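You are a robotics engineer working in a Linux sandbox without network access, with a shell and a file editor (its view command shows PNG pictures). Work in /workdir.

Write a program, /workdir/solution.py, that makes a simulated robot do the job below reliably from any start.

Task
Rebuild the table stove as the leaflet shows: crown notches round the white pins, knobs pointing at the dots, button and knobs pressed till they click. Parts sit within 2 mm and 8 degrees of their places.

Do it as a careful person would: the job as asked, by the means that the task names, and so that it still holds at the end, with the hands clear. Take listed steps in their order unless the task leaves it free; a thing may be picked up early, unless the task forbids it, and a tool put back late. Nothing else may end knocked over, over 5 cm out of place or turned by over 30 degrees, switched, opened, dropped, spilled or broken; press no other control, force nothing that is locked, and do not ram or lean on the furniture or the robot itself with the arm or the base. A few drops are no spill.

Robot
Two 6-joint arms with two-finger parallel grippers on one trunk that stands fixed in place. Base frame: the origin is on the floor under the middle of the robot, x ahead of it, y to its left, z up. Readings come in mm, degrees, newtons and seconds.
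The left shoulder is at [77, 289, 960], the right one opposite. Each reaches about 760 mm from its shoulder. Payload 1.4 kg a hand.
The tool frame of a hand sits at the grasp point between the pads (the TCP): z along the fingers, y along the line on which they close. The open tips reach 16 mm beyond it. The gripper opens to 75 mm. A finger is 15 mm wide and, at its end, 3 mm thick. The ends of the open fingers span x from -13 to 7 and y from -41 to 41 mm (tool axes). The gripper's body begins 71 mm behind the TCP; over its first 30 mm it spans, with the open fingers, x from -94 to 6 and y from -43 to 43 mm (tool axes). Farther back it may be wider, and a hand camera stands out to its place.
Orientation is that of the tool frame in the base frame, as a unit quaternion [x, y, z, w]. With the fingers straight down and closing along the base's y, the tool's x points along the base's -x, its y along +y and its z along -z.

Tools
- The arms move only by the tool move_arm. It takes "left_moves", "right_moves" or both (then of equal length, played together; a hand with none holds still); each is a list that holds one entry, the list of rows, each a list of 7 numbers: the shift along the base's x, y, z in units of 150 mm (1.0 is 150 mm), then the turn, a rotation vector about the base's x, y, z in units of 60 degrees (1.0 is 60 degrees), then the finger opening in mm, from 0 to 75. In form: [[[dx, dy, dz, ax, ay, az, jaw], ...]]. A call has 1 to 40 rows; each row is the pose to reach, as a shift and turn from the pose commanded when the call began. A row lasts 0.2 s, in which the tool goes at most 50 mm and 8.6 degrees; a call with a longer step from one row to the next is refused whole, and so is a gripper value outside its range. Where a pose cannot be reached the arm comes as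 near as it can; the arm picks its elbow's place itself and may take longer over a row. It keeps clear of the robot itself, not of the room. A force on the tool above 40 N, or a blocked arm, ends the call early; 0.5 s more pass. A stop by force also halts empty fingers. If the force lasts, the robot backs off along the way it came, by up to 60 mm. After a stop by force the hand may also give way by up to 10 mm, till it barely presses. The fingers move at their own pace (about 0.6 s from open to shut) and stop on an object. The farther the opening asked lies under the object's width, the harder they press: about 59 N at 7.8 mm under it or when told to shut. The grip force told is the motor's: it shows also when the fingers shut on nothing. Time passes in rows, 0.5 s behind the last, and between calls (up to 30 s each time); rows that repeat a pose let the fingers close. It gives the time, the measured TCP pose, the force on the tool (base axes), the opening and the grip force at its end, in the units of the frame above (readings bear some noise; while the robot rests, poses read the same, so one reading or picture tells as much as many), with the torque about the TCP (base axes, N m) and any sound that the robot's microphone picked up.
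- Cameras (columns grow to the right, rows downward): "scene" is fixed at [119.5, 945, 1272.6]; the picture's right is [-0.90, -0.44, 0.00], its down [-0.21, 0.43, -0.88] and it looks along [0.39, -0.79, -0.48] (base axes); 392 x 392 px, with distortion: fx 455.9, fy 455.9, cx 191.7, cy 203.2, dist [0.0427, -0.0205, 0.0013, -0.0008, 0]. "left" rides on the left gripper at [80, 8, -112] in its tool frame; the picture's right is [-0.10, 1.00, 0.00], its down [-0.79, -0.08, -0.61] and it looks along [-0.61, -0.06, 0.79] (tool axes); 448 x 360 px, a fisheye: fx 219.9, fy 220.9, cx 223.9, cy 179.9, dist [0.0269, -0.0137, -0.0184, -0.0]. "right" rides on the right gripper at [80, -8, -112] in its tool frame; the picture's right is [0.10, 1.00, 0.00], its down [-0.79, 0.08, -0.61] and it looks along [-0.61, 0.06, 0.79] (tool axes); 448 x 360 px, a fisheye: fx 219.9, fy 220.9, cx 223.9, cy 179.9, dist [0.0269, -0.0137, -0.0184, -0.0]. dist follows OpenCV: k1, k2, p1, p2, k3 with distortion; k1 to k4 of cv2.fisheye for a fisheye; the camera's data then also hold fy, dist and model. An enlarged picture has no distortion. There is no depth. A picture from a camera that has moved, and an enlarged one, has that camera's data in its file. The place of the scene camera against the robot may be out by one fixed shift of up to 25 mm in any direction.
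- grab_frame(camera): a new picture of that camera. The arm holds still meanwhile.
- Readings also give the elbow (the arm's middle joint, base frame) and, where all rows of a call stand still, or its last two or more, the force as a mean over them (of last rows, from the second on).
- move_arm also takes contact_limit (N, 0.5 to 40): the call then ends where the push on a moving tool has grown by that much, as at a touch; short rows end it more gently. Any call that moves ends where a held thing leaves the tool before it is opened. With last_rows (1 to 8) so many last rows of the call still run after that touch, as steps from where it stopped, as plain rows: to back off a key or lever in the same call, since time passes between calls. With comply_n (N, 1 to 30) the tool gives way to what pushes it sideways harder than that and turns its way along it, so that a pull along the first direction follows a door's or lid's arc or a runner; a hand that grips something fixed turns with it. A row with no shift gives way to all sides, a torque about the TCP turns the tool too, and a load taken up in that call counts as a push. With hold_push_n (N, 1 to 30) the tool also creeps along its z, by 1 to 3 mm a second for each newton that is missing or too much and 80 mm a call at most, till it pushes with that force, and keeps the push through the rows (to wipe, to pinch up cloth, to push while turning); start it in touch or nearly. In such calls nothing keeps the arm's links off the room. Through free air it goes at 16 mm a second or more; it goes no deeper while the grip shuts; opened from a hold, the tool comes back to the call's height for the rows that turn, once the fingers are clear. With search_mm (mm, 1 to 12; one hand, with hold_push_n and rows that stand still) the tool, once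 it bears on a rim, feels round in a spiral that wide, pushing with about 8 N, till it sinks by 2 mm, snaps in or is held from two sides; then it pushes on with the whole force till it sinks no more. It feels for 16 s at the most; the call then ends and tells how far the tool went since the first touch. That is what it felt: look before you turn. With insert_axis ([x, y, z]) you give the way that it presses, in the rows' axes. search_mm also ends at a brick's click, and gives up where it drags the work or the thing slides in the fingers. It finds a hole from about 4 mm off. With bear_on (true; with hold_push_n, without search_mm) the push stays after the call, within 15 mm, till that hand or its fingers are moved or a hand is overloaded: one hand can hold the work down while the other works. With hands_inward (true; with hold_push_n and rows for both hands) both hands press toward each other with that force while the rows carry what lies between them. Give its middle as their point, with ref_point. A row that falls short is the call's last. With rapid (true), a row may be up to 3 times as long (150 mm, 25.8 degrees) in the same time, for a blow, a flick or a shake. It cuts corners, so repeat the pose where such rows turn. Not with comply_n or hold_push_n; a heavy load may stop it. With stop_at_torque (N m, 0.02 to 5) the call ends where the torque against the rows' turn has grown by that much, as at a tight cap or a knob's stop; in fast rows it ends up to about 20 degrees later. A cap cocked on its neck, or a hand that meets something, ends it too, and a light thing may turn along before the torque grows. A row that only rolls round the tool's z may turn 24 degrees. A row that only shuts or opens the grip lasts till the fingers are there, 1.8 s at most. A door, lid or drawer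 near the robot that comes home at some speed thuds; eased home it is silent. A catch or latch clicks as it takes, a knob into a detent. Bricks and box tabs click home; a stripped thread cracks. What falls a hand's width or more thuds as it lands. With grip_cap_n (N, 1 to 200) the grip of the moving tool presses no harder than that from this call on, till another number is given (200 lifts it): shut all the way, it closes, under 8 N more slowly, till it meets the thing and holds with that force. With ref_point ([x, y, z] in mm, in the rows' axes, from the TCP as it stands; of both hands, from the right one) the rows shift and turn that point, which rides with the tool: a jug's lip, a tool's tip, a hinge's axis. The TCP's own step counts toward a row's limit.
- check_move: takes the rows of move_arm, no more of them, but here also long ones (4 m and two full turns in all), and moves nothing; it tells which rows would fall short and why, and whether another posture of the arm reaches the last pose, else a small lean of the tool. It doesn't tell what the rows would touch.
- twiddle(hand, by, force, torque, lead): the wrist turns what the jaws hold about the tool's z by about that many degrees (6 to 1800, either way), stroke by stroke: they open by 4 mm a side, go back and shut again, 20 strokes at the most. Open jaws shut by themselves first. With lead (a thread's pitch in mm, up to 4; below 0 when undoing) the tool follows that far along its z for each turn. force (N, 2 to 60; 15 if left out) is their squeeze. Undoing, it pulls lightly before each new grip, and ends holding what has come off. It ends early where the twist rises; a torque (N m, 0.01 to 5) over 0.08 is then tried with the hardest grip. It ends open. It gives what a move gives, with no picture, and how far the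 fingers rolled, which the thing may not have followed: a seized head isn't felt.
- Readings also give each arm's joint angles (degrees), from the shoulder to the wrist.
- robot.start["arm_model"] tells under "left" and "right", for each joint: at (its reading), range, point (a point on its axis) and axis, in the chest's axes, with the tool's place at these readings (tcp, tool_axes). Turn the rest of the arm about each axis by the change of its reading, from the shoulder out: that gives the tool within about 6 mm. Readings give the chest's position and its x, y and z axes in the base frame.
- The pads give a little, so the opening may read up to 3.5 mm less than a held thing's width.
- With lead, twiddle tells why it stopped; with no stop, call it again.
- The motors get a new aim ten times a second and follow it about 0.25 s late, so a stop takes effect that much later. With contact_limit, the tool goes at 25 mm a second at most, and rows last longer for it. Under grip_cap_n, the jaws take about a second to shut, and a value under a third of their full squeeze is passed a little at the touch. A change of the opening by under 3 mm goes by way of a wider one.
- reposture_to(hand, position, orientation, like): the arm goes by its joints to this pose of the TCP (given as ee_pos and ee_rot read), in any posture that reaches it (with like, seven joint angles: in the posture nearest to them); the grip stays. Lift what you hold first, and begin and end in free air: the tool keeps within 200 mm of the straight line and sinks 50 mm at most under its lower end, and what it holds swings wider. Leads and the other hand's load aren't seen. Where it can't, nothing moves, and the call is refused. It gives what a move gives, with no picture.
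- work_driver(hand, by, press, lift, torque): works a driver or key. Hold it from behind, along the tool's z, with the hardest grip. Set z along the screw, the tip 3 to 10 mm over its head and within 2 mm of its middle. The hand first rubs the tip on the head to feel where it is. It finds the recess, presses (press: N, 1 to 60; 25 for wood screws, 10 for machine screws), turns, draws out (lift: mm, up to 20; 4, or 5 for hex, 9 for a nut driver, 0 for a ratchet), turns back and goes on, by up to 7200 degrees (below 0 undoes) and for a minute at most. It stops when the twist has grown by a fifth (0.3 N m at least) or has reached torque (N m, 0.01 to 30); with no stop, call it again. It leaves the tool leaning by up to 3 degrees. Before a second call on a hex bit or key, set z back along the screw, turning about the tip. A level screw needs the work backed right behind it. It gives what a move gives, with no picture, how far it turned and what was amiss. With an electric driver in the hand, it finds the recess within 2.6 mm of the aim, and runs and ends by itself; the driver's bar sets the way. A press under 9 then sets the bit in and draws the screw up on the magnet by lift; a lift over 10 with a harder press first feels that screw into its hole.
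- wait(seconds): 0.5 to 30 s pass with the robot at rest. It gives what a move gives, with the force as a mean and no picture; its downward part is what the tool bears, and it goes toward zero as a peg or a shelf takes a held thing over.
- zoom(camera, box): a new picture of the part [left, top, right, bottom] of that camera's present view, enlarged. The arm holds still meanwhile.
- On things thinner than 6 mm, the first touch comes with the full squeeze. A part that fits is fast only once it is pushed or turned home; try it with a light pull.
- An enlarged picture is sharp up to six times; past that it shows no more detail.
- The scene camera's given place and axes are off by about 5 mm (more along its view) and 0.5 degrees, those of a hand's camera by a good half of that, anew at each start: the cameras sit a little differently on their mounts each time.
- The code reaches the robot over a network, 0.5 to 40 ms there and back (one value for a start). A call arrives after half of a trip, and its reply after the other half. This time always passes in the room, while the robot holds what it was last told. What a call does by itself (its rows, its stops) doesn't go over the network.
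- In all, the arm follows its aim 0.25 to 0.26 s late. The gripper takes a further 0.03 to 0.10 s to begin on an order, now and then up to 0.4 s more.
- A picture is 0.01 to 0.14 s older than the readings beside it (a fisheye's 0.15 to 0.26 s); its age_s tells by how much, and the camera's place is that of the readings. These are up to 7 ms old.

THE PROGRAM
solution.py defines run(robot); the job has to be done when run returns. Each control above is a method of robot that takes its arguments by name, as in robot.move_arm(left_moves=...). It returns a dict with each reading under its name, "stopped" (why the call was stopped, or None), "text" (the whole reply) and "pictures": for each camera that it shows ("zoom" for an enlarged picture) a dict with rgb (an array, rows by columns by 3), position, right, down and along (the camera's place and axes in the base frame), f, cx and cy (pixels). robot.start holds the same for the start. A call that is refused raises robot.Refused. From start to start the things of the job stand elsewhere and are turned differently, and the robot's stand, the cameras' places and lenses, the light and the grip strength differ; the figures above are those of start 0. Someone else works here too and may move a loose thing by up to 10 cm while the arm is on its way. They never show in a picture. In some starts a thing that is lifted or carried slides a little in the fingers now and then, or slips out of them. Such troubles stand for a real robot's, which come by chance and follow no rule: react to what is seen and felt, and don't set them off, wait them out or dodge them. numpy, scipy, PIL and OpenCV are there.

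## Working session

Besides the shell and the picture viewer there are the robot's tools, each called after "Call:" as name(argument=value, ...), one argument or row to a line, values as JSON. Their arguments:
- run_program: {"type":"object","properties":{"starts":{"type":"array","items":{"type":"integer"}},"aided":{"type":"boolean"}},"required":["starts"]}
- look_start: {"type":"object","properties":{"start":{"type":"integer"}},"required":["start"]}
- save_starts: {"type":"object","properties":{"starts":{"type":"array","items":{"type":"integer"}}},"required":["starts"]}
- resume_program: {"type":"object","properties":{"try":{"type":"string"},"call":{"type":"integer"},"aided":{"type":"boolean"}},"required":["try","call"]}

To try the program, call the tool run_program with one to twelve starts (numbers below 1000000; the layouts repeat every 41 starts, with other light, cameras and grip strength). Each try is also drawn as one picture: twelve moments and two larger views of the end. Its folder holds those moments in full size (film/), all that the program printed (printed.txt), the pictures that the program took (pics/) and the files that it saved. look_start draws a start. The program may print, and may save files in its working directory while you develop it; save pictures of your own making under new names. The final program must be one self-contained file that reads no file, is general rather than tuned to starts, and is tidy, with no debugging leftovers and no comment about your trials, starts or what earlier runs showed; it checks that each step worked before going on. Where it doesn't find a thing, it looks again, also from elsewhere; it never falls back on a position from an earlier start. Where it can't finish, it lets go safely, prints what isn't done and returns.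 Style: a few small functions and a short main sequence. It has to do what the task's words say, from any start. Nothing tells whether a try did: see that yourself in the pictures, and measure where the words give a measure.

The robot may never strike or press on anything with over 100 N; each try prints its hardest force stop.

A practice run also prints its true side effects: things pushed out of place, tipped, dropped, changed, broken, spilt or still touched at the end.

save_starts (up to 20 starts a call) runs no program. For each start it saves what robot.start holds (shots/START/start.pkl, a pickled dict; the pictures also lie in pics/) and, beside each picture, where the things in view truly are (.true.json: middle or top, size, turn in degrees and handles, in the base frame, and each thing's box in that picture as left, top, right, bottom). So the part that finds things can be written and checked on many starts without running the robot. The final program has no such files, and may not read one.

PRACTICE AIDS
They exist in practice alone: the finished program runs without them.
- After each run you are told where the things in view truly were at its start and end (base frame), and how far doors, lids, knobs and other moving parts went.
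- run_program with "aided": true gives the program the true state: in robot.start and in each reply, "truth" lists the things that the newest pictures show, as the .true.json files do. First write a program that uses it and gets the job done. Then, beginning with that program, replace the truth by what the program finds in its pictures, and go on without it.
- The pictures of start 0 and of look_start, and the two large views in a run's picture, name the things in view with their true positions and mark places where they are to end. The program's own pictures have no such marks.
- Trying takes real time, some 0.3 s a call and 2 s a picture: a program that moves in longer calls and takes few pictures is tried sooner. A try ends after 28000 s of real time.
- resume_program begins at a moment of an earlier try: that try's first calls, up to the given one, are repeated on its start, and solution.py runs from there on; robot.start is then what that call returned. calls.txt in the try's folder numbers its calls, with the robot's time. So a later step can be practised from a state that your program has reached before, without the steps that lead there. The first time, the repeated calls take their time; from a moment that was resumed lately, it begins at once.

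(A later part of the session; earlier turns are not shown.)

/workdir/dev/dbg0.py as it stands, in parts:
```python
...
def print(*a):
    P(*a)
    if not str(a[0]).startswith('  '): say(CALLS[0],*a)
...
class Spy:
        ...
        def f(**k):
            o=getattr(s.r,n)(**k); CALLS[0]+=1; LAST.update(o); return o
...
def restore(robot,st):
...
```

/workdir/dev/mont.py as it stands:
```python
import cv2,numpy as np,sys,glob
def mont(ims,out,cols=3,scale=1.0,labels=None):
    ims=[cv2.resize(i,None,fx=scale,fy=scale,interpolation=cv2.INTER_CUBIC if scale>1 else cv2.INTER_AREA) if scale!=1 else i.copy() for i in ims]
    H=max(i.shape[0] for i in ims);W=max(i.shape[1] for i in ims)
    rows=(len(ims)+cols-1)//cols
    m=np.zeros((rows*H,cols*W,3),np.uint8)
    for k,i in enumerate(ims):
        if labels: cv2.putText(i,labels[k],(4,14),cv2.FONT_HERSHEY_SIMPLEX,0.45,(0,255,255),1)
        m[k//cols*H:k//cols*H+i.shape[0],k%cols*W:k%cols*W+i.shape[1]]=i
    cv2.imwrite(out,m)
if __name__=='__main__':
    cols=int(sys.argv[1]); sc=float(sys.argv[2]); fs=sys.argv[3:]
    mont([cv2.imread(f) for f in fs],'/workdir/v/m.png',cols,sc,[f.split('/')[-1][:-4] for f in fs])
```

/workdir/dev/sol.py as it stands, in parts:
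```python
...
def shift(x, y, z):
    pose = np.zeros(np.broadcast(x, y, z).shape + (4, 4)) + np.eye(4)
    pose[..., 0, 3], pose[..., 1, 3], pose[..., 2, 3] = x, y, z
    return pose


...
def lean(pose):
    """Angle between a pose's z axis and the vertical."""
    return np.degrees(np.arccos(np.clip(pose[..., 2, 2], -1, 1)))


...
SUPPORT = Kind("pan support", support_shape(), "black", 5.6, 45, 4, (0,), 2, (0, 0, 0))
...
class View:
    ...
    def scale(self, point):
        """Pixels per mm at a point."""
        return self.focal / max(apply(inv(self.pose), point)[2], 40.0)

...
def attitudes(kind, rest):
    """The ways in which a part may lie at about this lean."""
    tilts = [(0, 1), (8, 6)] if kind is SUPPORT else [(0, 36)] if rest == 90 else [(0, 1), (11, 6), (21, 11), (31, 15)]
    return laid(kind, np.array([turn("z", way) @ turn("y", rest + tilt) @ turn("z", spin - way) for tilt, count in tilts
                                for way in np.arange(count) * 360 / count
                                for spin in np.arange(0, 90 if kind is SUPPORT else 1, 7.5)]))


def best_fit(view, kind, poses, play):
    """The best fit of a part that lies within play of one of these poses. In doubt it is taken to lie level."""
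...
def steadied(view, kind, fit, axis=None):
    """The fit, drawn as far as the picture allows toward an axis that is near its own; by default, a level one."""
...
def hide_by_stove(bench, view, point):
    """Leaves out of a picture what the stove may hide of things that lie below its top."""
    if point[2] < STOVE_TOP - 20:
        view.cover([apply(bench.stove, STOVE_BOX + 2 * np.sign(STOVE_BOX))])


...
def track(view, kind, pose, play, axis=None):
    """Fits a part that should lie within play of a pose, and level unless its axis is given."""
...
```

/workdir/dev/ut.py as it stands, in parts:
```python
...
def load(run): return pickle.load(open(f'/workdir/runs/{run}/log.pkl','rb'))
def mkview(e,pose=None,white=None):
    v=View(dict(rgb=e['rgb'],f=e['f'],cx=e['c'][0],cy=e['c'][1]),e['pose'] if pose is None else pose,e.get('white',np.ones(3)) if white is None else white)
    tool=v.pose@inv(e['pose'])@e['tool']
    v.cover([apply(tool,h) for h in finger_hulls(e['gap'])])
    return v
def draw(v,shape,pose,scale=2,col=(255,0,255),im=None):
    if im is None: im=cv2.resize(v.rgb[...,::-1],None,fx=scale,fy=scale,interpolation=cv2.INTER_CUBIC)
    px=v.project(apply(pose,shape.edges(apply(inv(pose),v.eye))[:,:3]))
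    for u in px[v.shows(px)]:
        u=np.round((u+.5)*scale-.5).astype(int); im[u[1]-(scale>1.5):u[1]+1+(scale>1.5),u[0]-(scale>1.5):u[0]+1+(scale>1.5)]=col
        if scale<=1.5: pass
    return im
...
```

Call:
run_program(
  starts=[220,230,233,234,205,209,212,213,218,224,225,228],
)

```text
start 220: the program ran to its end; ended at 1282 s after 928 calls; force stops 0; side effects: none; picture: runs/033_start220/film.png
truly, at the start (base frame, mm): table stove middle [353.0, 128.0, 784.0], turned -91.0 degrees; large burner crown middle [400.0, -127.0, 761.0], turned -163.0 degrees; large flame ring middle [517.0, -215.0, 751.0], turned 51.0 degrees; large stove cap middle [184.0, -112.0, 746.0], turned -173.0 degrees; stove pan support middle [477.0, 475.0, 775.0], turned 162.0 degrees; small burner crown middle [432.0, -407.0, 753.0], turned -141.0 degrees; small flame ring middle [212.0, -254.0, 752.0], turned -154.0 degrees; small stove cap middle [245.0, -315.0, 747.0], turned 104.0 degrees; stove pan support middle [289.0, 520.0, 771.0], turned 17.0 degrees; stove knob middle [274.0, -103.0, 758.0], turned 23.0 degrees; stove knob middle [318.0, -226.0, 758.0], turned -55.0 degrees; spark button middle [314.0, -340.0, 748.0], turned 151.0 degrees; burner board middle [360.0, -195.0, 747.0], turned -90.0 degrees; stove leaflet middle [655.0, 83.0, 873.0], turned -93.0 degrees
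truly, at the end (base frame, mm): table stove middle [353.0, 128.0, 784.0], turned -91.0 degrees; large burner crown middle [373.0, 215.0, 817.0], turned -91.0 degrees; large flame ring middle [373.0, 214.0, 830.0], turned -17.0 degrees; large stove cap middle [373.0, 215.0, 836.0], turned -88.0 degrees; stove pan support middle [369.0, 39.0, 829.0], turned 89.0 degrees; small burner crown middle [368.0, 39.0, 817.0], turned -96.0 degrees; small flame ring middle [368.0, 40.0, 830.0], turned 0.0 degrees; small stove cap middle [368.0, 40.0, 836.0], turned -139.0 degrees; stove pan support middle [372.0, 215.0, 829.0], turned -1.0 degrees; stove knob middle [258.0, 218.0, 813.0], turned -92.0 degrees; stove knob middle [254.0, 42.0, 813.0], turned -92.0 degrees; spark button middle [256.0, 130.0, 811.0], turned 166.0 degrees; support board middle [373.0, 448.0, 744.0], turned -91.0 degrees; burner board middle [359.0, -196.0, 747.0], turned -90.0 degrees
123 Trying again: the part slipped out of the fingers
546 Trying again: the small flame ring doesn't go in
928 The stove is rebuilt.
928 END calls 928 pics 269 real 2404 cpu 70

start 230: the program ran to its end; ended at 1035 s after 676 calls; force stops 0; side effects: none; picture: runs/033_start230/film.png
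truly, at the start (base frame, mm): table stove middle [600.0, 125.0, 784.0], turned -91.0 degrees; large burner crown middle [591.0, -175.0, 761.0], turned 76.0 degrees; large flame ring middle [405.0, -291.0, 751.0], turned -102.0 degrees; large stove cap middle [396.0, 150.0, 746.0], turned 174.0 degrees; stove pan support middle [692.0, 506.0, 771.0], turned 89.0 degrees; small burner crown middle [621.0, -283.0, 761.0], turned 165.0 degrees; small flame ring middle [581.0, -362.0, 745.0], turned -54.0 degrees; small stove cap middle [383.0, -119.0, 746.0], turned 22.0 degrees; stove pan support middle [443.0, 419.0, 775.0], turned 60.0 degrees; stove knob middle [396.0, -175.0, 750.0], turned 4.0 degrees; stove knob middle [490.0, -242.0, 758.0], turned -146.0 degrees; spark button middle [471.0, -314.0, 748.0], turned 73.0 degrees
truly, at the end (base frame, mm): table stove middle [600.0, 125.0, 784.0], turned -91.0 degrees; large burner crown middle [620.0, 213.0, 817.0], turned -92.0 degrees; large flame ring middle [620.0, 212.0, 830.0], turned 36.0 degrees; large stove cap middle [620.0, 212.0, 836.0], turned 169.0 degrees; stove pan support middle [616.0, 36.0, 829.0], turned -1.0 degrees; small burner crown middle [616.0, 36.0, 817.0], turned -92.0 degrees; small flame ring middle [617.0, 36.0, 830.0], turned -12.0 degrees; small stove cap middle [617.0, 36.0, 836.0], turned 37.0 degrees; stove pan support middle [620.0, 212.0, 829.0], turned -1.0 degrees; stove knob middle [501.0, 40.0, 813.0], turned -91.0 degrees; stove knob middle [505.0, 216.0, 813.0], turned -92.0 degrees; spark button middle [503.0, 128.0, 811.0], turned -54.0 degrees; support board middle [558.0, 434.0, 744.0], turned -88.0 degrees; burner board middle [560.0, -195.0, 747.0], turned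 -90.0 degrees
676 The stove is rebuilt.
676 END calls 676 pics 186 real 1726 cpu 61

start 233: the program ran to its end; ended at 963 s after 691 calls; force stops 0; side effects: none; picture: runs/033_start233/film.png
truly, at the start (base frame, mm): table stove middle [493.0, 280.0, 784.0], turned -91.0 degrees; large burner crown middle [560.0, 27.0, 761.0], turned 60.0 degrees; large flame ring middle [310.0, -143.0, 751.0], turned -161.0 degrees; large stove cap middle [472.0, -7.0, 754.0], turned 54.0 degrees; stove pan support middle [623.0, 626.0, 771.0], turned 4.0 degrees; small burner crown middle [649.0, -224.0, 753.0], turned -37.0 degrees; small flame ring middle [321.0, 153.0, 745.0], turned -104.0 degrees; small stove cap middle [649.0, -65.0, 746.0], turned -127.0 degrees; stove pan support middle [339.0, 650.0, 771.0], turned -13.0 degrees; stove knob middle [336.0, 36.0, 758.0], turned -140.0 degrees; stove knob middle [393.0, -25.0, 758.0], turned 71.0 degrees; spark button middle [400.0, -145.0, 756.0], turned 39.0 degrees; support board middle [464.0, 568.0, 744.0], turned -88.0 degrees; burner board middle [460.0, -45.0, 747.0], turned -90.0 degrees
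truly, at the end (base frame, mm): table stove middle [493.0, 280.0, 784.0], turned -91.0 degrees; large burner crown middle [512.0, 367.0, 817.0], turned -94.0 degrees; large flame ring middle [512.0, 368.0, 830.0], turned -76.0 degrees; large stove cap middle [512.0, 368.0, 836.0], turned 39.0 degrees; stove pan support middle [510.0, 192.0, 829.0], turned -91.0 degrees; small burner crown middle [510.0, 192.0, 817.0], turned -91.0 degrees; small flame ring middle [510.0, 191.0, 830.0], turned -88.0 degrees; small stove cap middle [511.0, 191.0, 836.0], turned 135.0 degrees; stove pan support middle [513.0, 368.0, 829.0], turned -1.0 degrees; stove knob middle [398.0, 369.0, 813.0], turned -90.0 degrees; stove knob middle [394.0, 193.0, 813.0], turned -92.0 degrees; spark button middle [396.0, 281.0, 811.0], turned 103.0 degrees; support board middle [464.0, 568.0, 744.0], turned -88.0 degrees
691 The stove is rebuilt.
691 END calls 691 pics 199 real 1674 cpu 65

start 234: the program ran to its end; ended at 1013 s after 707 calls; force stops 0; side effects: none; picture: runs/033_start234/film.png
truly, at the start (base frame, mm): table stove middle [477.0, 226.0, 784.0], turned -90.0 degrees; large burner crown middle [545.0, -67.0, 761.0], turned -58.0 degrees; large flame ring middle [323.0, -262.0, 745.0], turned 90.0 degrees; large stove cap middle [475.0, -240.0, 746.0], turned 40.0 degrees; stove pan support middle [592.0, 582.0, 771.0], turned 164.0 degrees; small burner crown middle [618.0, -164.0, 753.0], turned 107.0 degrees; small flame ring middle [690.0, -218.0, 745.0], turned -152.0 degrees; small stove cap middle [455.0, -120.0, 754.0], turned 98.0 degrees; stove pan support middle [324.0, 564.0, 775.0], turned 101.0 degrees; stove knob middle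 [310.0, 47.0, 750.0], turned 96.0 degrees; stove knob middle [275.0, -112.0, 750.0], turned 14.0 degrees; spark button middle [330.0, -177.0, 756.0], turned 95.0 degrees; burner board middle [460.0, -95.0, 747.0], turned -90.0 degrees
truly, at the end (base frame, mm): table stove middle [477.0, 226.0, 784.0], turned -90.0 degrees; large burner crown middle [495.0, 313.0, 817.0], turned -91.0 degrees; large flame ring middle [495.0, 313.0, 830.0], turned -130.0 degrees; large stove cap middle [495.0, 312.0, 836.0], turned -40.0 degrees; stove pan support middle [495.0, 138.0, 829.0], turned 90.0 degrees; small burner crown middle [495.0, 138.0, 817.0], turned -91.0 degrees; small flame ring middle [496.0, 138.0, 830.0], turned 80.0 degrees; small stove cap middle [496.0, 138.0, 836.0], turned -107.0 degrees; stove pan support middle [496.0, 314.0, 829.0], turned 180.0 degrees; stove knob middle [380.0, 138.0, 813.0], turned -90.0 degrees; stove knob middle [380.0, 314.0, 813.0], turned -90.0 degrees; spark button middle [380.0, 226.0, 811.0], turned -71.0 degrees; support board middle [445.0, 536.0, 744.0], turned -97.0 degrees; burner board middle [461.0, -95.0, 747.0], turned -90.0 degrees
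707 The stove is rebuilt.
707 END calls 707 pics 215 real 1761 cpu 72

start 205: the program ran to its end; ended at 1642 s after 971 calls; force stops 0; side effects: none; picture: runs/033_start205/film.png
truly, at the start (base frame, mm): table stove middle [561.0, 148.0, 784.0], turned -90.0 degrees; large burner crown middle [660.0, -123.0, 761.0], turned 60.0 degrees; large flame ring middle [398.0, -249.0, 750.0], turned -180.0 degrees; large stove cap middle [578.0, -338.0, 746.0], turned 42.0 degrees; stove pan support middle [670.0, 468.0, 771.0], turned -28.0 degrees; small burner crown middle [660.0, -270.0, 761.0], turned -160.0 degrees; small flame ring middle [411.0, -311.0, 750.0], turned -135.0 degrees; stove pan support middle [458.0, 513.0, 771.0], turned 162.0 degrees; stove knob middle [489.0, -94.0, 758.0], turned 75.0 degrees; stove knob middle [375.0, -112.0, 750.0], turned 27.0 degrees; spark button middle [504.0, -220.0, 756.0], turned -169.0 degrees
truly, at the end (base frame, mm): table stove middle [561.0, 148.0, 784.0], turned -90.0 degrees; large burner crown middle [579.0, 236.0, 817.0], turned -90.0 degrees; large flame ring middle [580.0, 236.0, 830.0], turned -11.0 degrees; large stove cap middle [580.0, 236.0, 836.0], turned 21.0 degrees; stove pan support middle [670.0, 468.0, 771.0], turned -28.0 degrees; small burner crown middle [579.0, 61.0, 817.0], turned -90.0 degrees; small flame ring middle [580.0, 61.0, 830.0], turned -34.0 degrees; small stove cap middle [580.0, 61.0, 836.0], turned -171.0 degrees; stove pan support middle [578.0, 61.0, 829.0], turned 0.0 degrees; stove knob middle [489.0, -94.0, 758.0], turned 75.0 degrees; stove knob middle [375.0, -112.0, 750.0], turned 27.0 degrees; spark button middle [504.0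, -220.0, 756.0], turned -169.0 degrees; support board middle [543.0, 430.0, 744.0], turned -90.0 degrees
667 Trying again: the pan support is not where it lay
971 Not done: pan support, knob, button, knob
971 END calls 971 pics 343 real 2498 cpu 87

start 209: the program ran to its end; ended at 996 s after 717 calls; force stops 0; side effects: none; picture: runs/033_start209/film.png
truly, at the start (base frame, mm): table stove middle [535.0, 80.0, 784.0], turned -90.0 degrees; large burner crown middle [620.0, -234.0, 761.0], turned 171.0 degrees; large flame ring middle [407.0, -447.0, 745.0], turned 88.0 degrees; large stove cap middle [339.0, -83.0, 746.0], turned -173.0 degrees; stove pan support middle [640.0, 462.0, 771.0], turned 150.0 degrees; small burner crown middle [583.0, -350.0, 761.0], turned -74.0 degrees; small flame ring middle [345.0, -205.0, 745.0], turned 63.0 degrees; small stove cap middle [478.0, -279.0, 754.0], turned 14.0 degrees; stove pan support middle [398.0, 370.0, 775.0], turned 163.0 degrees; stove knob middle [444.0, -140.0, 758.0], turned -169.0 degrees; stove knob middle [354.0, -265.0, 755.0], turned 16.0 degrees; spark button middle [468.0, -348.0, 756.0], turned -135.0 degrees; burner board middle [510.0, -245.0, 747.0], turned -90.0 degrees
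truly, at the end (base frame, mm): table stove middle [535.0, 80.0, 784.0], turned -90.0 degrees; large burner crown middle [553.0, 168.0, 817.0], turned -90.0 degrees; large flame ring middle [553.0, 169.0, 830.0], turned -11.0 degrees; large stove cap middle [553.0, 169.0, 836.0], turned -148.0 degrees; stove pan support middle [553.0, -8.0, 829.0], turned 90.0 degrees; small burner crown middle [553.0, -8.0, 817.0], turned -90.0 degrees; small flame ring middle [554.0, -9.0, 830.0], turned 88.0 degrees; small stove cap middle [554.0, -9.0, 836.0], turned 80.0 degrees; stove pan support middle [554.0, 169.0, 829.0], turned -90.0 degrees; stove knob middle [438.0, 168.0, 813.0], turned -90.0 degrees; stove knob middle [438.0, -8.0, 813.0], turned -90.0 degrees; spark button middle [438.0, 80.0, 811.0], turned 119.0 degrees; burner board middle [510.0, -245.0, 747.0], turned -90.0 degrees; support board middle [516.0, 391.0, 744.0], turned -91.0 degrees
717 The stove is rebuilt.
717 END calls 717 pics 211 real 1696 cpu 59

start 212: the program ran to its end; ended at 1092 s after 780 calls; force stops 0; side effects: none; picture: runs/033_start212/film.png
truly, at the start (base frame, mm): table stove middle [504.0, 177.0, 784.0], turned -92.0 degrees; large burner crown middle [559.0, -89.0, 761.0], turned 39.0 degrees; large flame ring middle [677.0, -112.0, 745.0], turned 33.0 degrees; large stove cap middle [304.0, 19.0, 746.0], turned -139.0 degrees; stove pan support middle [590.0, 540.0, 771.0], turned 36.0 degrees; small burner crown middle [504.0, -364.0, 753.0], turned -162.0 degrees; small flame ring middle [723.0, -181.0, 745.0], turned 57.0 degrees; small stove cap middle [304.0, -208.0, 747.0], turned -155.0 degrees; stove pan support middle [385.0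, 575.0, 771.0], turned -154.0 degrees; stove knob middle [304.0, -57.0, 755.0], turned 11.0 degrees; stove knob middle [399.0, -157.0, 758.0], turned -53.0 degrees; spark button middle [535.0, -295.0, 748.0], turned -38.0 degrees; burner board middle [460.0, -145.0, 747.0], turned -90.0 degrees; support board middle [473.0, 480.0, 744.0], turned -90.0 degrees
truly, at the end (base frame, mm): table stove middle [504.0, 177.0, 784.0], turned -92.0 degrees; large burner crown middle [525.0, 264.0, 817.0], turned -92.0 degrees; large flame ring middle [525.0, 263.0, 830.0], turned -96.0 degrees; large stove cap middle [525.0, 263.0, 836.0], turned 66.0 degrees; stove pan support middle [519.0, 89.0, 829.0], turned -2.0 degrees; small burner crown middle [519.0, 89.0, 817.0], turned -92.0 degrees; small flame ring middle [519.0, 89.0, 830.0], turned 78.0 degrees; small stove cap middle [519.0, 89.0, 836.0], turned -14.0 degrees; stove pan support middle [526.0, 264.0, 829.0], turned 88.0 degrees; stove knob middle [410.0, 268.0, 813.0], turned -92.0 degrees; stove knob middle [404.0, 92.0, 813.0], turned -92.0 degrees; spark button middle [407.0, 180.0, 811.0], turned 43.0 degrees; support board middle [473.0, 480.0, 744.0], turned -90.0 degrees; burner board middle [460.0, -145.0, 747.0], turned -90.0 degrees
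340 Trying again: the part slipped out of the fingers
780 The stove is rebuilt.
780 END calls 780 pics 236 real 1912 cpu 69

start 213: the program ran to its end; ended at 901 s after 645 calls; force stops 0; side effects: none; picture: runs/033_start213/film.png
truly, at the start (base frame, mm): table stove middle [394.0, 134.0, 784.0], turned -86.0 degrees; large burner crown middle [479.0, -148.0, 761.0], turned -28.0 degrees; large flame ring middle [286.0, -366.0, 745.0], turned 78.0 degrees; large stove cap middle [502.0, -240.0, 754.0], turned 87.0 degrees; stove pan support middle [458.0, 544.0, 771.0], turned 94.0 degrees; small burner crown middle [463.0, -347.0, 753.0], turned -3.0 degrees; small flame ring middle [281.0, -92.0, 753.0], turned 14.0 degrees; small stove cap middle [327.0, -291.0, 754.0], turned 45.0 degrees; stove pan support middle [256.0, 464.0, 775.0], turned 81.0 degrees; stove knob middle [232.0, -121.0, 758.0], turned -15.0 degrees; stove knob middle [188.0, -208.0, 750.0], turned -77.0 degrees; spark button middle [238.0, -241.0, 756.0], turned -169.0 degrees; burner board middle [360.0, -195.0, 747.0], turned -90.0 degrees; stove leaflet middle [656.0, 118.0, 873.0], turned -90.0 degrees
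truly, at the end (base frame, mm): table stove middle [394.0, 134.0, 784.0], turned -86.0 degrees; large burner crown middle [405.0, 223.0, 817.0], turned -85.0 degrees; large flame ring middle [405.0, 223.0, 830.0], turned 133.0 degrees; large stove cap middle [405.0, 223.0, 836.0], turned 2.0 degrees; stove pan support middle [420.0, 48.0, 829.0], turned 5.0 degrees; small burner crown middle [419.0, 48.0, 817.0], turned -86.0 degrees; small flame ring middle [420.0, 47.0, 830.0], turned 109.0 degrees; small stove cap middle [420.0, 47.0, 836.0], turned 90.0 degrees; stove pan support middle [406.0, 223.0, 829.0], turned 4.0 degrees; stove knob middle [304.0, 39.0, 813.0], turned -86.0 degrees; stove knob middle [291.0, 215.0, 813.0], turned -87.0 degrees; spark button middle [297.0, 127.0, 811.0], turned -175.0 degrees; burner board middle [360.0, -195.0, 747.0], turned -90.0 degrees; support board middle [375.0, 447.0, 744.0], turned -92.0 degrees
645 The stove is rebuilt.
645 END calls 645 pics 207 real 1607 cpu 62

start 218: the program ran to its end; ended at 1459 s after 971 calls; force stops 0; side effects: none; picture: runs/033_start218/film.png
truly, at the start (base frame, mm): table stove middle [557.0, 165.0, 784.0], turned -90.0 degrees; large burner crown middle [588.0, -138.0, 761.0], turned 68.0 degrees; large flame ring middle [600.0, -264.0, 751.0], turned 91.0 degrees; large stove cap middle [516.0, -263.0, 751.0], turned -175.0 degrees; stove pan support middle [662.0, 543.0, 771.0], turned -50.0 degrees; small burner crown middle [720.0, -194.0, 753.0], turned -91.0 degrees; small flame ring middle [350.0, 79.0, 745.0], turned -28.0 degrees; small stove cap middle [445.0, -265.0, 750.0], turned -113.0 degrees; stove pan support middle [411.0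, 483.0, 775.0], turned 85.0 degrees; stove knob middle [440.0, -95.0, 758.0], turned 128.0 degrees; stove knob middle [441.0, -154.0, 758.0], turned 107.0 degrees; spark button middle [353.0, -283.0, 748.0], turned 9.0 degrees; burner board middle [510.0, -145.0, 747.0], turned -90.0 degrees
truly, at the end (base frame, mm): table stove middle [557.0, 165.0, 784.0], turned -90.0 degrees; large burner crown middle [574.0, 253.0, 817.0], turned -90.0 degrees; large flame ring middle [574.0, 253.0, 830.0], turned -168.0 degrees; large stove cap middle [574.0, 254.0, 836.0], turned -105.0 degrees; stove pan support middle [575.0, 77.0, 829.0], turned -90.0 degrees; small burner crown middle [575.0, 78.0, 817.0], turned -90.0 degrees; small flame ring middle [575.0, 78.0, 830.0], turned -33.0 degrees; small stove cap middle [576.0, 78.0, 836.0], turned 127.0 degrees; stove pan support middle [575.0, 252.0, 829.0], turned 0.0 degrees; stove knob middle [460.0, 77.0, 813.0], turned -90.0 degrees; stove knob middle [460.0, 253.0, 813.0], turned -91.0 degrees; spark button middle [460.0, 165.0, 811.0], turned 89.0 degrees; support board middle [517.0, 492.0, 744.0], turned -90.0 degrees; burner board middle [510.0, -145.0, 747.0], turned -90.0 degrees
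209 Trying again: the part slipped out of the fingers
499 Trying again: the part slipped out of the fingers
971 The stove is rebuilt.
971 END calls 971 pics 274 real 2349 cpu 85

start 224: the program ran to its end; ended at 1152 s after 752 calls; force stops 0; side effects: none; picture: runs/033_start224/film.png
truly, at the start (base frame, mm): table stove middle [554.0, 185.0, 784.0], turned -178.0 degrees; large burner crown middle [662.0, -169.0, 761.0], turned -86.0 degrees; large flame ring middle [541.0, -368.0, 745.0], turned -73.0 degrees; large stove cap middle [588.0, -292.0, 754.0], turned 168.0 degrees; stove pan support middle [686.0, 479.0, 771.0], turned 142.0 degrees; small burner crown middle [679.0, -315.0, 753.0], turned 165.0 degrees; small flame ring middle [425.0, -297.0, 753.0], turned -179.0 degrees; small stove cap middle [747.0, -183.0, 746.0], turned -54.0 degrees; stove pan support middle [448.0, 488.0, 771.0], turned -178.0 degrees; stove knob middle [416.0, -88.0, 758.0], turned 74.0 degrees; stove knob middle [410.0, -201.0, 758.0], turned -133.0 degrees; spark button middle [472.0, -225.0, 756.0], turned 72.0 degrees
truly, at the end (base frame, mm): table stove middle [554.0, 185.0, 784.0], turned -178.0 degrees; large burner crown middle [643.0, 169.0, 817.0], turned -179.0 degrees; large flame ring middle [643.0, 168.0, 830.0], turned -6.0 degrees; large stove cap middle [643.0, 168.0, 836.0], turned 35.0 degrees; stove pan support middle [466.0, 164.0, 829.0], turned 92.0 degrees; small burner crown middle [466.0, 165.0, 817.0], turned -179.0 degrees; small flame ring middle [467.0, 165.0, 830.0], turned -121.0 degrees; small stove cap middle [467.0, 165.0, 836.0], turned -123.0 degrees; stove pan support middle [642.0,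 168.0, 829.0], turned 92.0 degrees; stove knob middle [639.0, 284.0, 813.0], turned 180.0 degrees; stove knob middle [463.0, 279.0, 813.0], turned -179.0 degrees; spark button middle [551.0, 282.0, 811.0], turned 170.0 degrees; burner board middle [554.0, -189.0, 747.0], turned -92.0 degrees; support board middle [568.0, 441.0, 744.0], turned -89.0 degrees
408 Trying again: the small cap is not where it lay
511 Trying again: the part slipped out of the fingers
752 The stove is rebuilt.
752 END calls 752 pics 212 real 1907 cpu 68

start 225: the program ran to its end; ended at 1150 s after 789 calls; force stops 0; side effects: none; picture: runs/033_start225/film.png
truly, at the start (base frame, mm): table stove middle [499.0, 144.0, 784.0], turned -89.0 degrees; large burner crown middle [617.0, -139.0, 753.0], turned 14.0 degrees; large flame ring middle [314.0, -349.0, 745.0], turned -100.0 degrees; large stove cap middle [352.0, -207.0, 754.0], turned -2.0 degrees; stove pan support middle [652.0, 443.0, 771.0], turned -173.0 degrees; small burner crown middle [727.0, -254.0, 753.0], turned -30.0 degrees; small flame ring middle [327.0, 13.0, 745.0], turned -79.0 degrees; small stove cap middle [472.0, -315.0, 747.0], turned 12.0 degrees; stove pan support middle [414.0, 497.0, 771.0], turned -5.0 degrees; stove knob middle [308.0, -124.0, 756.0], turned -143.0 degrees; stove knob middle [447.0, -184.0, 758.0], turned 67.0 degrees; spark button middle [393.0, -329.0, 748.0], turned -59.0 degrees; burner board middle [460.0, -195.0, 747.0], turned -90.0 degrees
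truly, at the end (base frame, mm): table stove middle [499.0, 144.0, 784.0], turned -89.0 degrees; large burner crown middle [515.0, 232.0, 817.0], turned -89.0 degrees; large flame ring middle [515.0, 232.0, 830.0], turned 45.0 degrees; large stove cap middle [515.0, 233.0, 836.0], turned -22.0 degrees; stove pan support middle [515.0, 232.0, 829.0], turned -179.0 degrees; small burner crown middle [518.0, 56.0, 817.0], turned -89.0 degrees; small flame ring middle [518.0, 55.0, 830.0], turned -74.0 degrees; small stove cap middle [518.0, 55.0, 836.0], turned 41.0 degrees; stove pan support middle [518.0, 55.0, 829.0], turned -89.0 degrees; stove knob middle [400.0, 230.0, 813.0], turned -89.0 degrees; stove knob middle [403.0, 54.0, 813.0], turned -89.0 degrees; spark button middle [402.0, 142.0, 811.0], turned -64.0 degrees; burner board middle [460.0, -195.0, 747.0], turned -90.0 degrees; support board middle [469.0, 444.0, 744.0], turned -91.0 degrees
231 Trying again: the fingers missed the small flame ring
320 Trying again: the part slipped out of the fingers
789 The stove is rebuilt.
789 END calls 789 pics 246 real 1912 cpu 75

start 228: the program ran to its end; ended at 972 s after 650 calls; force stops 0; side effects: none; picture: runs/033_start228/film.png
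truly, at the start (base frame, mm): table stove middle [420.0, 178.0, 784.0], turned 85.0 degrees; large burner crown middle [560.0, -73.0, 761.0], turned 60.0 degrees; large flame ring middle [397.0, -329.0, 745.0], turned -161.0 degrees; large stove cap middle [555.0, -199.0, 754.0], turned -65.0 degrees; stove pan support middle [634.0, 492.0, 771.0], turned 18.0 degrees; small burner crown middle [673.0, -299.0, 753.0], turned -119.0 degrees; small flame ring middle [302.0, -99.0, 750.0], turned -169.0 degrees; small stove cap middle [484.0, -81.0, 757.0], turned -84.0 degrees; stove pan support middle [368.0, 564.0, 771.0], turned 108.0 degrees; stove knob middle [383.0, -103.0, 758.0], turned -176.0 degrees; stove knob middle [331.0, -178.0, 758.0], turned 125.0 degrees; spark button middle [334.0, -245.0, 756.0], turned -134.0 degrees; burner board middle [460.0, -145.0, 747.0], turned -90.0 degrees
truly, at the end (base frame, mm): table stove middle [420.0, 178.0, 784.0], turned 85.0 degrees; large burner crown middle [395.0, 93.0, 817.0], turned 85.0 degrees; large flame ring middle [395.0, 92.0, 830.0], turned 95.0 degrees; large stove cap middle [396.0, 92.0, 836.0], turned -40.0 degrees; stove pan support middle [394.0, 92.0, 829.0], turned 85.0 degrees; small burner crown middle [411.0, 268.0, 817.0], turned 85.0 degrees; small flame ring middle [411.0, 268.0, 830.0], turned -33.0 degrees; small stove cap middle [411.0, 269.0, 836.0], turned -166.0 degrees; stove pan support middle [410.0, 267.0, 829.0], turned -5.0 degrees; stove knob middle [525.0, 257.0, 813.0], turned 84.0 degrees; stove knob middle [509.0, 82.0, 813.0], turned 84.0 degrees; spark button middle [517.0, 169.0, 811.0], turned 120.0 degrees; support board middle [460.0, 480.0, 744.0],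 turned -90.0 degrees; burner board middle [460.0, -145.0, 747.0], turned -90.0 degrees
428 Trying again: the pan support is not where it lay
436 Trying again: the pan support is not where it lay
444 Trying again: the pan support is not where it lay
650 The stove is rebuilt.
650 END calls 650 pics 199 real 1709 cpu 70
```

```bash
cd /workdir; grep -n -E "support|scan|nothing" runs/033_start205/all.txt | cut -c1-150 | head -70; echo; awk '$1>=415 && $1<=470' runs/033_start228/all.txt | cut -c1-150 | head -50; cat dev/t20.py
```

```text
2:  79  174 scan 19 views ['large crown', 'small crown', 'large flame ring']
13: 102  225 v44 [668. 472. 748.] nothing
14: 104  228 v45 [452. 516. 748.] pan support 0.55 [450. 516. 742.] tilt 5;
15: 106  231 v46 [452. 516. 748.] nothing
16: 108  236 v47 [302. -58. 740.] nothing
17: 111  244 v48 [ 312. -226.  740.] nothing
18: 113  247 v49 [302.  20. 740.] nothing
19: 115  250 v50 [ 302. -208.  740.] nothing
20: 117  253 v51 [322. -56. 740.] nothing
21: 119  256 v52 [ 324. -208.  740.] nothing
22: 159  324 scan 19 views ['pan support']
23: 161  328 v73 [668. 472. 748.] nothing
24: 164  336 v74 [ 302. -274.  740.] nothing
25: 166  338 v75 [ 322. -270.  740.] nothing
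26: 169  345 v76 [736. 430. 740.] nothing
27: 172  351 v77 [ 302. -182.  740.] nothing
28: 175  358 v78 [648. 470. 748.] nothing
29: 177  361 v79 [302. 230. 740.] nothing
161: 579  952 scan 23 views ['pan support']
162: 582  960 v192 [666. 472. 748.] nothing
163: 584  965 v193 [302. -58. 740.] nothing
164: 587  973 v194 [ 312. -228.  740.] nothing
165: 589  975 v195 [ 302. -210.  740.] nothing
166: 592  982 v196 [302. 226. 740.] nothing
167: 594  983 v197 [306. 290. 740.] nothing
168: 596  986 v198 [302.  22. 740.] nothing
169: 646 1068 scan 23 views ['pan support']
170: 649 1077 v223 [668. 472. 748.] nothing
171: 651 1081 v224 [302. -56. 740.] nothing
172: 654 1090 v225 [ 302. -222.  740.] nothing
173: 656 1091 v226 [ 322. -228.  740.] nothing
174: 659 1098 v227 [302. 226. 740.] nothing
175: 661 1100 v228 [302.  22. 740.] nothing
176: 663 1103 v229 [304. 290. 740.] nothing
177: 663 1103 LEG seat pan support left cost 2.5 tilt 20 off 60 [450. 516. 742.] -> [579.  63. 802.]
179: 667 1109 Trying again: the pan support is not where it lay
180: 669 1110 v232 [451. 517. 748.] nothing
181: 675 1117 scan 3 views ['pan support']
182: 677 1119 v237 [452. 518. 748.] pan support 0.55 [449. 516. 743.] tilt 5;
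183: 679 1122 v238 [452. 518. 748.] nothing
184: 725 1199 scan 21 views ['pan support']
185: 728 1208 v261 [666. 472. 748.] nothing
186: 730 1213 v262 [302. -58. 740.] nothing
187: 732 1216 v263 [302. 260. 740.] nothing
188: 735 1223 v264 [ 314. -228.  740.] nothing
189: 737 1225 v265 [ 302. -210.  740.] nothing
190: 740 1232 v266 [312. 278. 740.] nothing
191: 742 1236 v267 [ 302. -116.  740.] nothing
192: 792 1320 scan 23 views ['pan support']
193: 795 1329 v292 [666. 472. 748.] nothing
194: 797 1333 v293 [302. -58. 740.] nothing
195: 800 1342 v294 [ 312. -228.  740.] nothing
196: 802 1343 v295 [ 302. -210.  740.] nothing
197: 805 1350 v296 [302. 228. 740.] nothing
198: 807 1353 v297 [302.  20. 740.] nothing
199: 809 1355 v298 [322. -56. 740.] nothing
200: 809 1355 LEG seat pan support left cost 3.9 tilt 20 off 60 [449. 516. 743.] -> [579.  63. 802.]
215: 845 1404   seated? pan support [0.01 0.02 0.63 0.01 0.76]
216: 890 1480 scan 21 views ['pan support']
217: 893 1489 v331 [668. 476. 748.] nothing
218: 895 1494 v332 [302. -58. 740.] nothing
219: 897 1497 v333 [302. 260. 740.] nothing
220: 900 1504 v334 [ 314. -228.  740.] nothing
221: 902 1507 v335 [302.  22. 740.] nothing
222: 904 1510 v336 [ 302. -210.  740.] nothing
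223: 907 1518 v337 [312. 278. 740.] nothing
224: 953 1599 scan 20 views ['pan support']
225: 956 1608 v359 [668. 474. 748.] nothing
226: 958 1613 v360 [302. -58. 740.] nothing
227: 961 1621 v361 [ 314. -230.  740.] nothing

 415  639   v139 stove 0.78 [-0.3 -0.7 -0.2  3.2  0.9 -0.7]
 419  644   insert 1 calls 1 [ 0.3  0.  -2.2] F [1.6 0.8 7.6]
 420  645   press True calls 1 [ 0.5 -0.2 -1.8] F [0.8 0.3 2.9]
 423  649   v140 misplacement 0.52 [-0.3 -0.4  0.1 -0.5  0.4  0.9]
 424  649   v141 stove 0.58 [-0.2 -0.5 -0.2  2.4  0.2 -0.8]
 424  649   seated? pan support [0.04 0.04 0.07 0.19 0.69]
 424  649 LEG stop pan support left cost 10.8 tilt 45 off 60 [628. 494. 744.] -> [380. 480. 748.]
 426  653   v143 measure_loose 0.43 [-0.1 -0.4 -0.1  0.4 -0.1 -0.7]
 428  656 Trying again: the pan support is not where it lay
 430  660 v144 [630. 495. 740.] pan support 0.57 [628. 493. 743.] tilt 5;
 432  664 v145 [630. 495. 740.] pan support 0.54 [627. 494. 743.] tilt 5;
 432  664 LEG stop pan support left cost 15.8 tilt 45 off 60 [628. 493. 743.] -> [380. 480. 748.]
 434  668   v147 measure_loose 0.44 [ 0.1 -0.4  0.2  0.5  1.2 -0.9]
 436  671 Trying again: the pan support is not where it lay
 438  675 v148 [630. 494. 740.] pan support 0.57 [628. 493. 744.] tilt 5;
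 440  678 v149 [630. 494. 740.] pan support 0.54 [628. 494. 743.] tilt 5;
 440  678 LEG stop pan support left cost 20.8 tilt 45 off 60 [628. 493. 744.] -> [380. 480. 748.]
 442  682   v151 measure_loose 0.44 [ 0.1 -0.3  0.2  0.3  1.6 -1.4]
 444  685 Trying again: the pan support is not where it lay
 446  690 v152 [630. 493. 740.] pan support 0.56 [628. 493. 743.] tilt 5;
 448  693 v153 [630. 493. 740.] pan support 0.55 [627. 495. 744.] tilt 5;
 448  693 LEG stop pan support left cost 25.8 tilt 65 off 60 [628. 493. 743.] -> [380. 480. 748.]
 450  698   v155 measure_loose 0.48 [ 0.1 -0.2  0.2  0.4  0.4  0.2]
 453  704   lower short 1.9 [ 0.9 -0.1] F [-1.3 -0.1 -0.7]
 455  707   lower short 2.0 [0.9 0.6] F [1.7 0.7 0. ]
 458  712   gap 5.0 off [-0.3 -0.1  0.2  0.9 -0.1  0.6]
 460  717   v156 measure_held 0.50 [ 0.2 -0.   0.6 -1.2 -0.7 -1.1]
 460  717   v156 measure_held 0.48 [ 0.  0.  0. -0.  0.  0.]
 466  727 LEG seat pan support left cost 0.4 tilt 5 off 61 [379. 481. 746.] -> [393.  93. 802.]
 468  732   v158 measure_loose 0.59 [ 0.  -0.4 -1.2  0.5 -3.6  1.5]
from ut import *
K={k.name:k for k in KINDS}
def show(run,idx,scale=4,size=620,cols=2,raw=True):
    L=load(run); ims=[]
    for i in idx:
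        e=L[i]; v=mkview(e); f=[f for f in e['fits'] if f[0]!='stove'][-1]; sh=K[f[0]].shape
        pts=apply(f[1],sh.points)
        if raw: ims.append(crop(cv2.resize(v.rgb[...,::-1],None,fx=scale,fy=scale,interpolation=cv2.INTER_CUBIC),v,pts,scale,size))
        ims.append(crop(draw(v,sh,f[1],scale),v,pts,scale,size))
    mont(ims,'/workdir/v/m.png',cols)
if __name__=='__main__': show(sys.argv[1],list(map(int,sys.argv[2:])),cols=4,size=450)
def both(run,idx,cols=3,scale=1.4):
    L=load(run); ims=[]
    for i in idx:
        e=L[i]; v=mkview(e); im=cv2.resize(v.rgb[...,::-1],None,fx=scale,fy=scale,interpolation=cv2.INTER_CUBIC)
        for f in e['fits']:
            if f[0]=='stove':
                sh=Assembly([(STOVE_SHAPES[e['large']],np.eye(4))]+[(K[n].shape,p) for n,p in e['built']],e['seat'][:3,3],130); im=draw(v,sh,f[1],scale,(0,255,0),im)
            else: im=draw(v,K[f[0]].shape,f[1],scale,im=im)
        ims.append(im)
    mont(ims,'/workdir/v/m.png',cols,1,[str(i) for i in idx])
```

```bash
cd /workdir/dev; cat > t79.py <<'E'
# all pictures of pan supports from a run -> small pickles
from ut import *
for pre in sys.argv[1:]:
  for d in sorted(glob.glob(f'/workdir/runs/{pre}_start*')):
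    L=pickle.load(open(d+'/log.pkl','rb')); out=[]
    for i,e in enumerate(L):
        if e['kind']!='look': continue
        if 'pan support' in e.get('kinds',()) or any(f[0]=='pan support' for f in e['fits']): out.append((i,e))
    pickle.dump(out,open(d+'/sup.pkl','wb'))
    S={}
    for i,e in out:
        S.setdefault(e['tag'],[]).append(max([f[2] for f in e['fits'] if f[0]=='pan support'],default=0))
    print(d[-12:],'; '.join(k[:12]+' '+' '.join('%.2f'%x for x in v if x) for k,v in S.items()))
E
python t79.py 033; cat > t80.py <<'E'
from ut import *
exec(open('dbg0.py').read().split("def restore")[1].split("@wrap")[0].join(["def restore",""]))
ims=[];lab=[]
for run,i in (('033_start205',44),('033_start205',46),('033_start205',192),('033_start228',143)):
    e=dict(pickle.load(open(f'/workdir/runs/{run}/sup.pkl','rb')))[i]; v=mkview(e)
    if 'spot' in e:
        b=restore(None,e['state']); hide_by_stove(b,v,e['spot']); f=steadied(v,SUPPORT,best_fit(v,SUPPORT,shift(*e['spot'])@attitudes(SUPPORT,0),26))
    else: f=track(v,SUPPORT,e['prior'],14)
    print(run,i,f.score,f.seen,f.pose[:3,3],lean(f.pose),v.scale(f.pose[:3,3]))
    ims+= [cv2.resize(v.rgb[...,::-1],None,fx=1.5,fy=1.5,interpolation=cv2.INTER_CUBIC),draw(v,SUPPORT.shape,f.pose,1.5)]
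mont(ims[:2]+ims[6:],'/workdir/v/m.png',2)
E
python t80.py
```

```text
033_start205 close_up 0.55 0.55; measure_loos 0.46 0.58; measure_held 0.52 0.48 0.48; misplacement 0.47
033_start209 close_up 0.68 0.65; measure_loos 0.65 0.62; measure_held 0.65 0.64 0.54 0.54; misplacement 0.59 0.57 0.63 0.62 0.63 0.62
033_start212 close_up 0.64 0.64; measure_loos 0.64 0.62; measure_held 0.56 0.57 0.56 0.55 0.50 0.52 0.52 0.53; misplacement 0.57 0.54 0.64 0.65
033_start213 close_up 0.67 0.64; measure_loos 0.63 0.64; measure_held 0.56 0.54 0.55 0.67 0.64 0.62 0.64 0.63 0.63 0.62; misplacement 0.59 0.59 0.58 0.62
033_start218 close_up 0.72 0.73; measure_loos 0.65 0.60 0.64; measure_held 0.53 0.50 0.61 0.49 0.51; misplacement 0.55 0.55 0.57 0.62
033_start220 close_up 0.69 0.68; measure_loos 0.70 0.66; measure_held 0.69 0.71 0.59 0.57; misplacement 0.66 0.61 0.63 0.63
033_start224 close_up 0.60 0.65 0.65 0.69; measure_loos 0.61 0.55 0.67 0.62; measure_held 0.53 0.54 0.56 0.58 0.56 0.56; misplacement 0.58 0.62 0.60 0.68 0.65
033_start225 close_up 0.64 0.69; measure_loos 0.62 0.52 0.62; measure_held 0.55 0.53 0.52 0.40 0.53 0.55 0.54; misplacement 0.55 0.55 0.55 0.57
033_start228 close_up 0.57 0.54 0.57 0.57 0.57 0.54 0.57 0.54 0.56 0.55; measure_loos 0.57 0.43 0.44 0.44 0.48 0.59; measure_held 0.52 0.52 0.50 0.48 0.51; misplacement 0.52 0.50 0.50 0.48
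033_start230 close_up 0.63 0.68; measure_loos 0.65 0.69 0.67; measure_held 0.53 0.53 0.58 0.52 0.53; misplacement 0.61 0.58 0.56 0.64
033_start233 close_up 0.73 0.51 0.66; measure_loos 0.62 0.66 0.54; measure_held 0.54 0.56 0.50 0.55 0.52 0.53; misplacement 0.58 0.54 0.57 0.59
033_start234 close_up 0.56 0.63 0.60; measure_loos 0.54 0.57; measure_held 0.52 0.53 0.50 0.48 0.47; misplacement 0.51 0.50 0.50 0.55
033_start205 44 0.4695717090208242 1.0 [664.84 469.19 742.2 ] 4.563217212871053 1.7288599503298658
033_start205 46 0.4912622467331223 1.0 [451.09 516.45 741.85] 4.459936023164171 1.7301962278583507
033_start205 192 0.46918385514278904 1.0 [664.96 470.36 742.55] 4.469309343425148 1.7306707923686533
033_start228 143 0.43303760008105946 1.0 [627.87 494.16 742.97] 4.946577853940014 2.003460466461261
```

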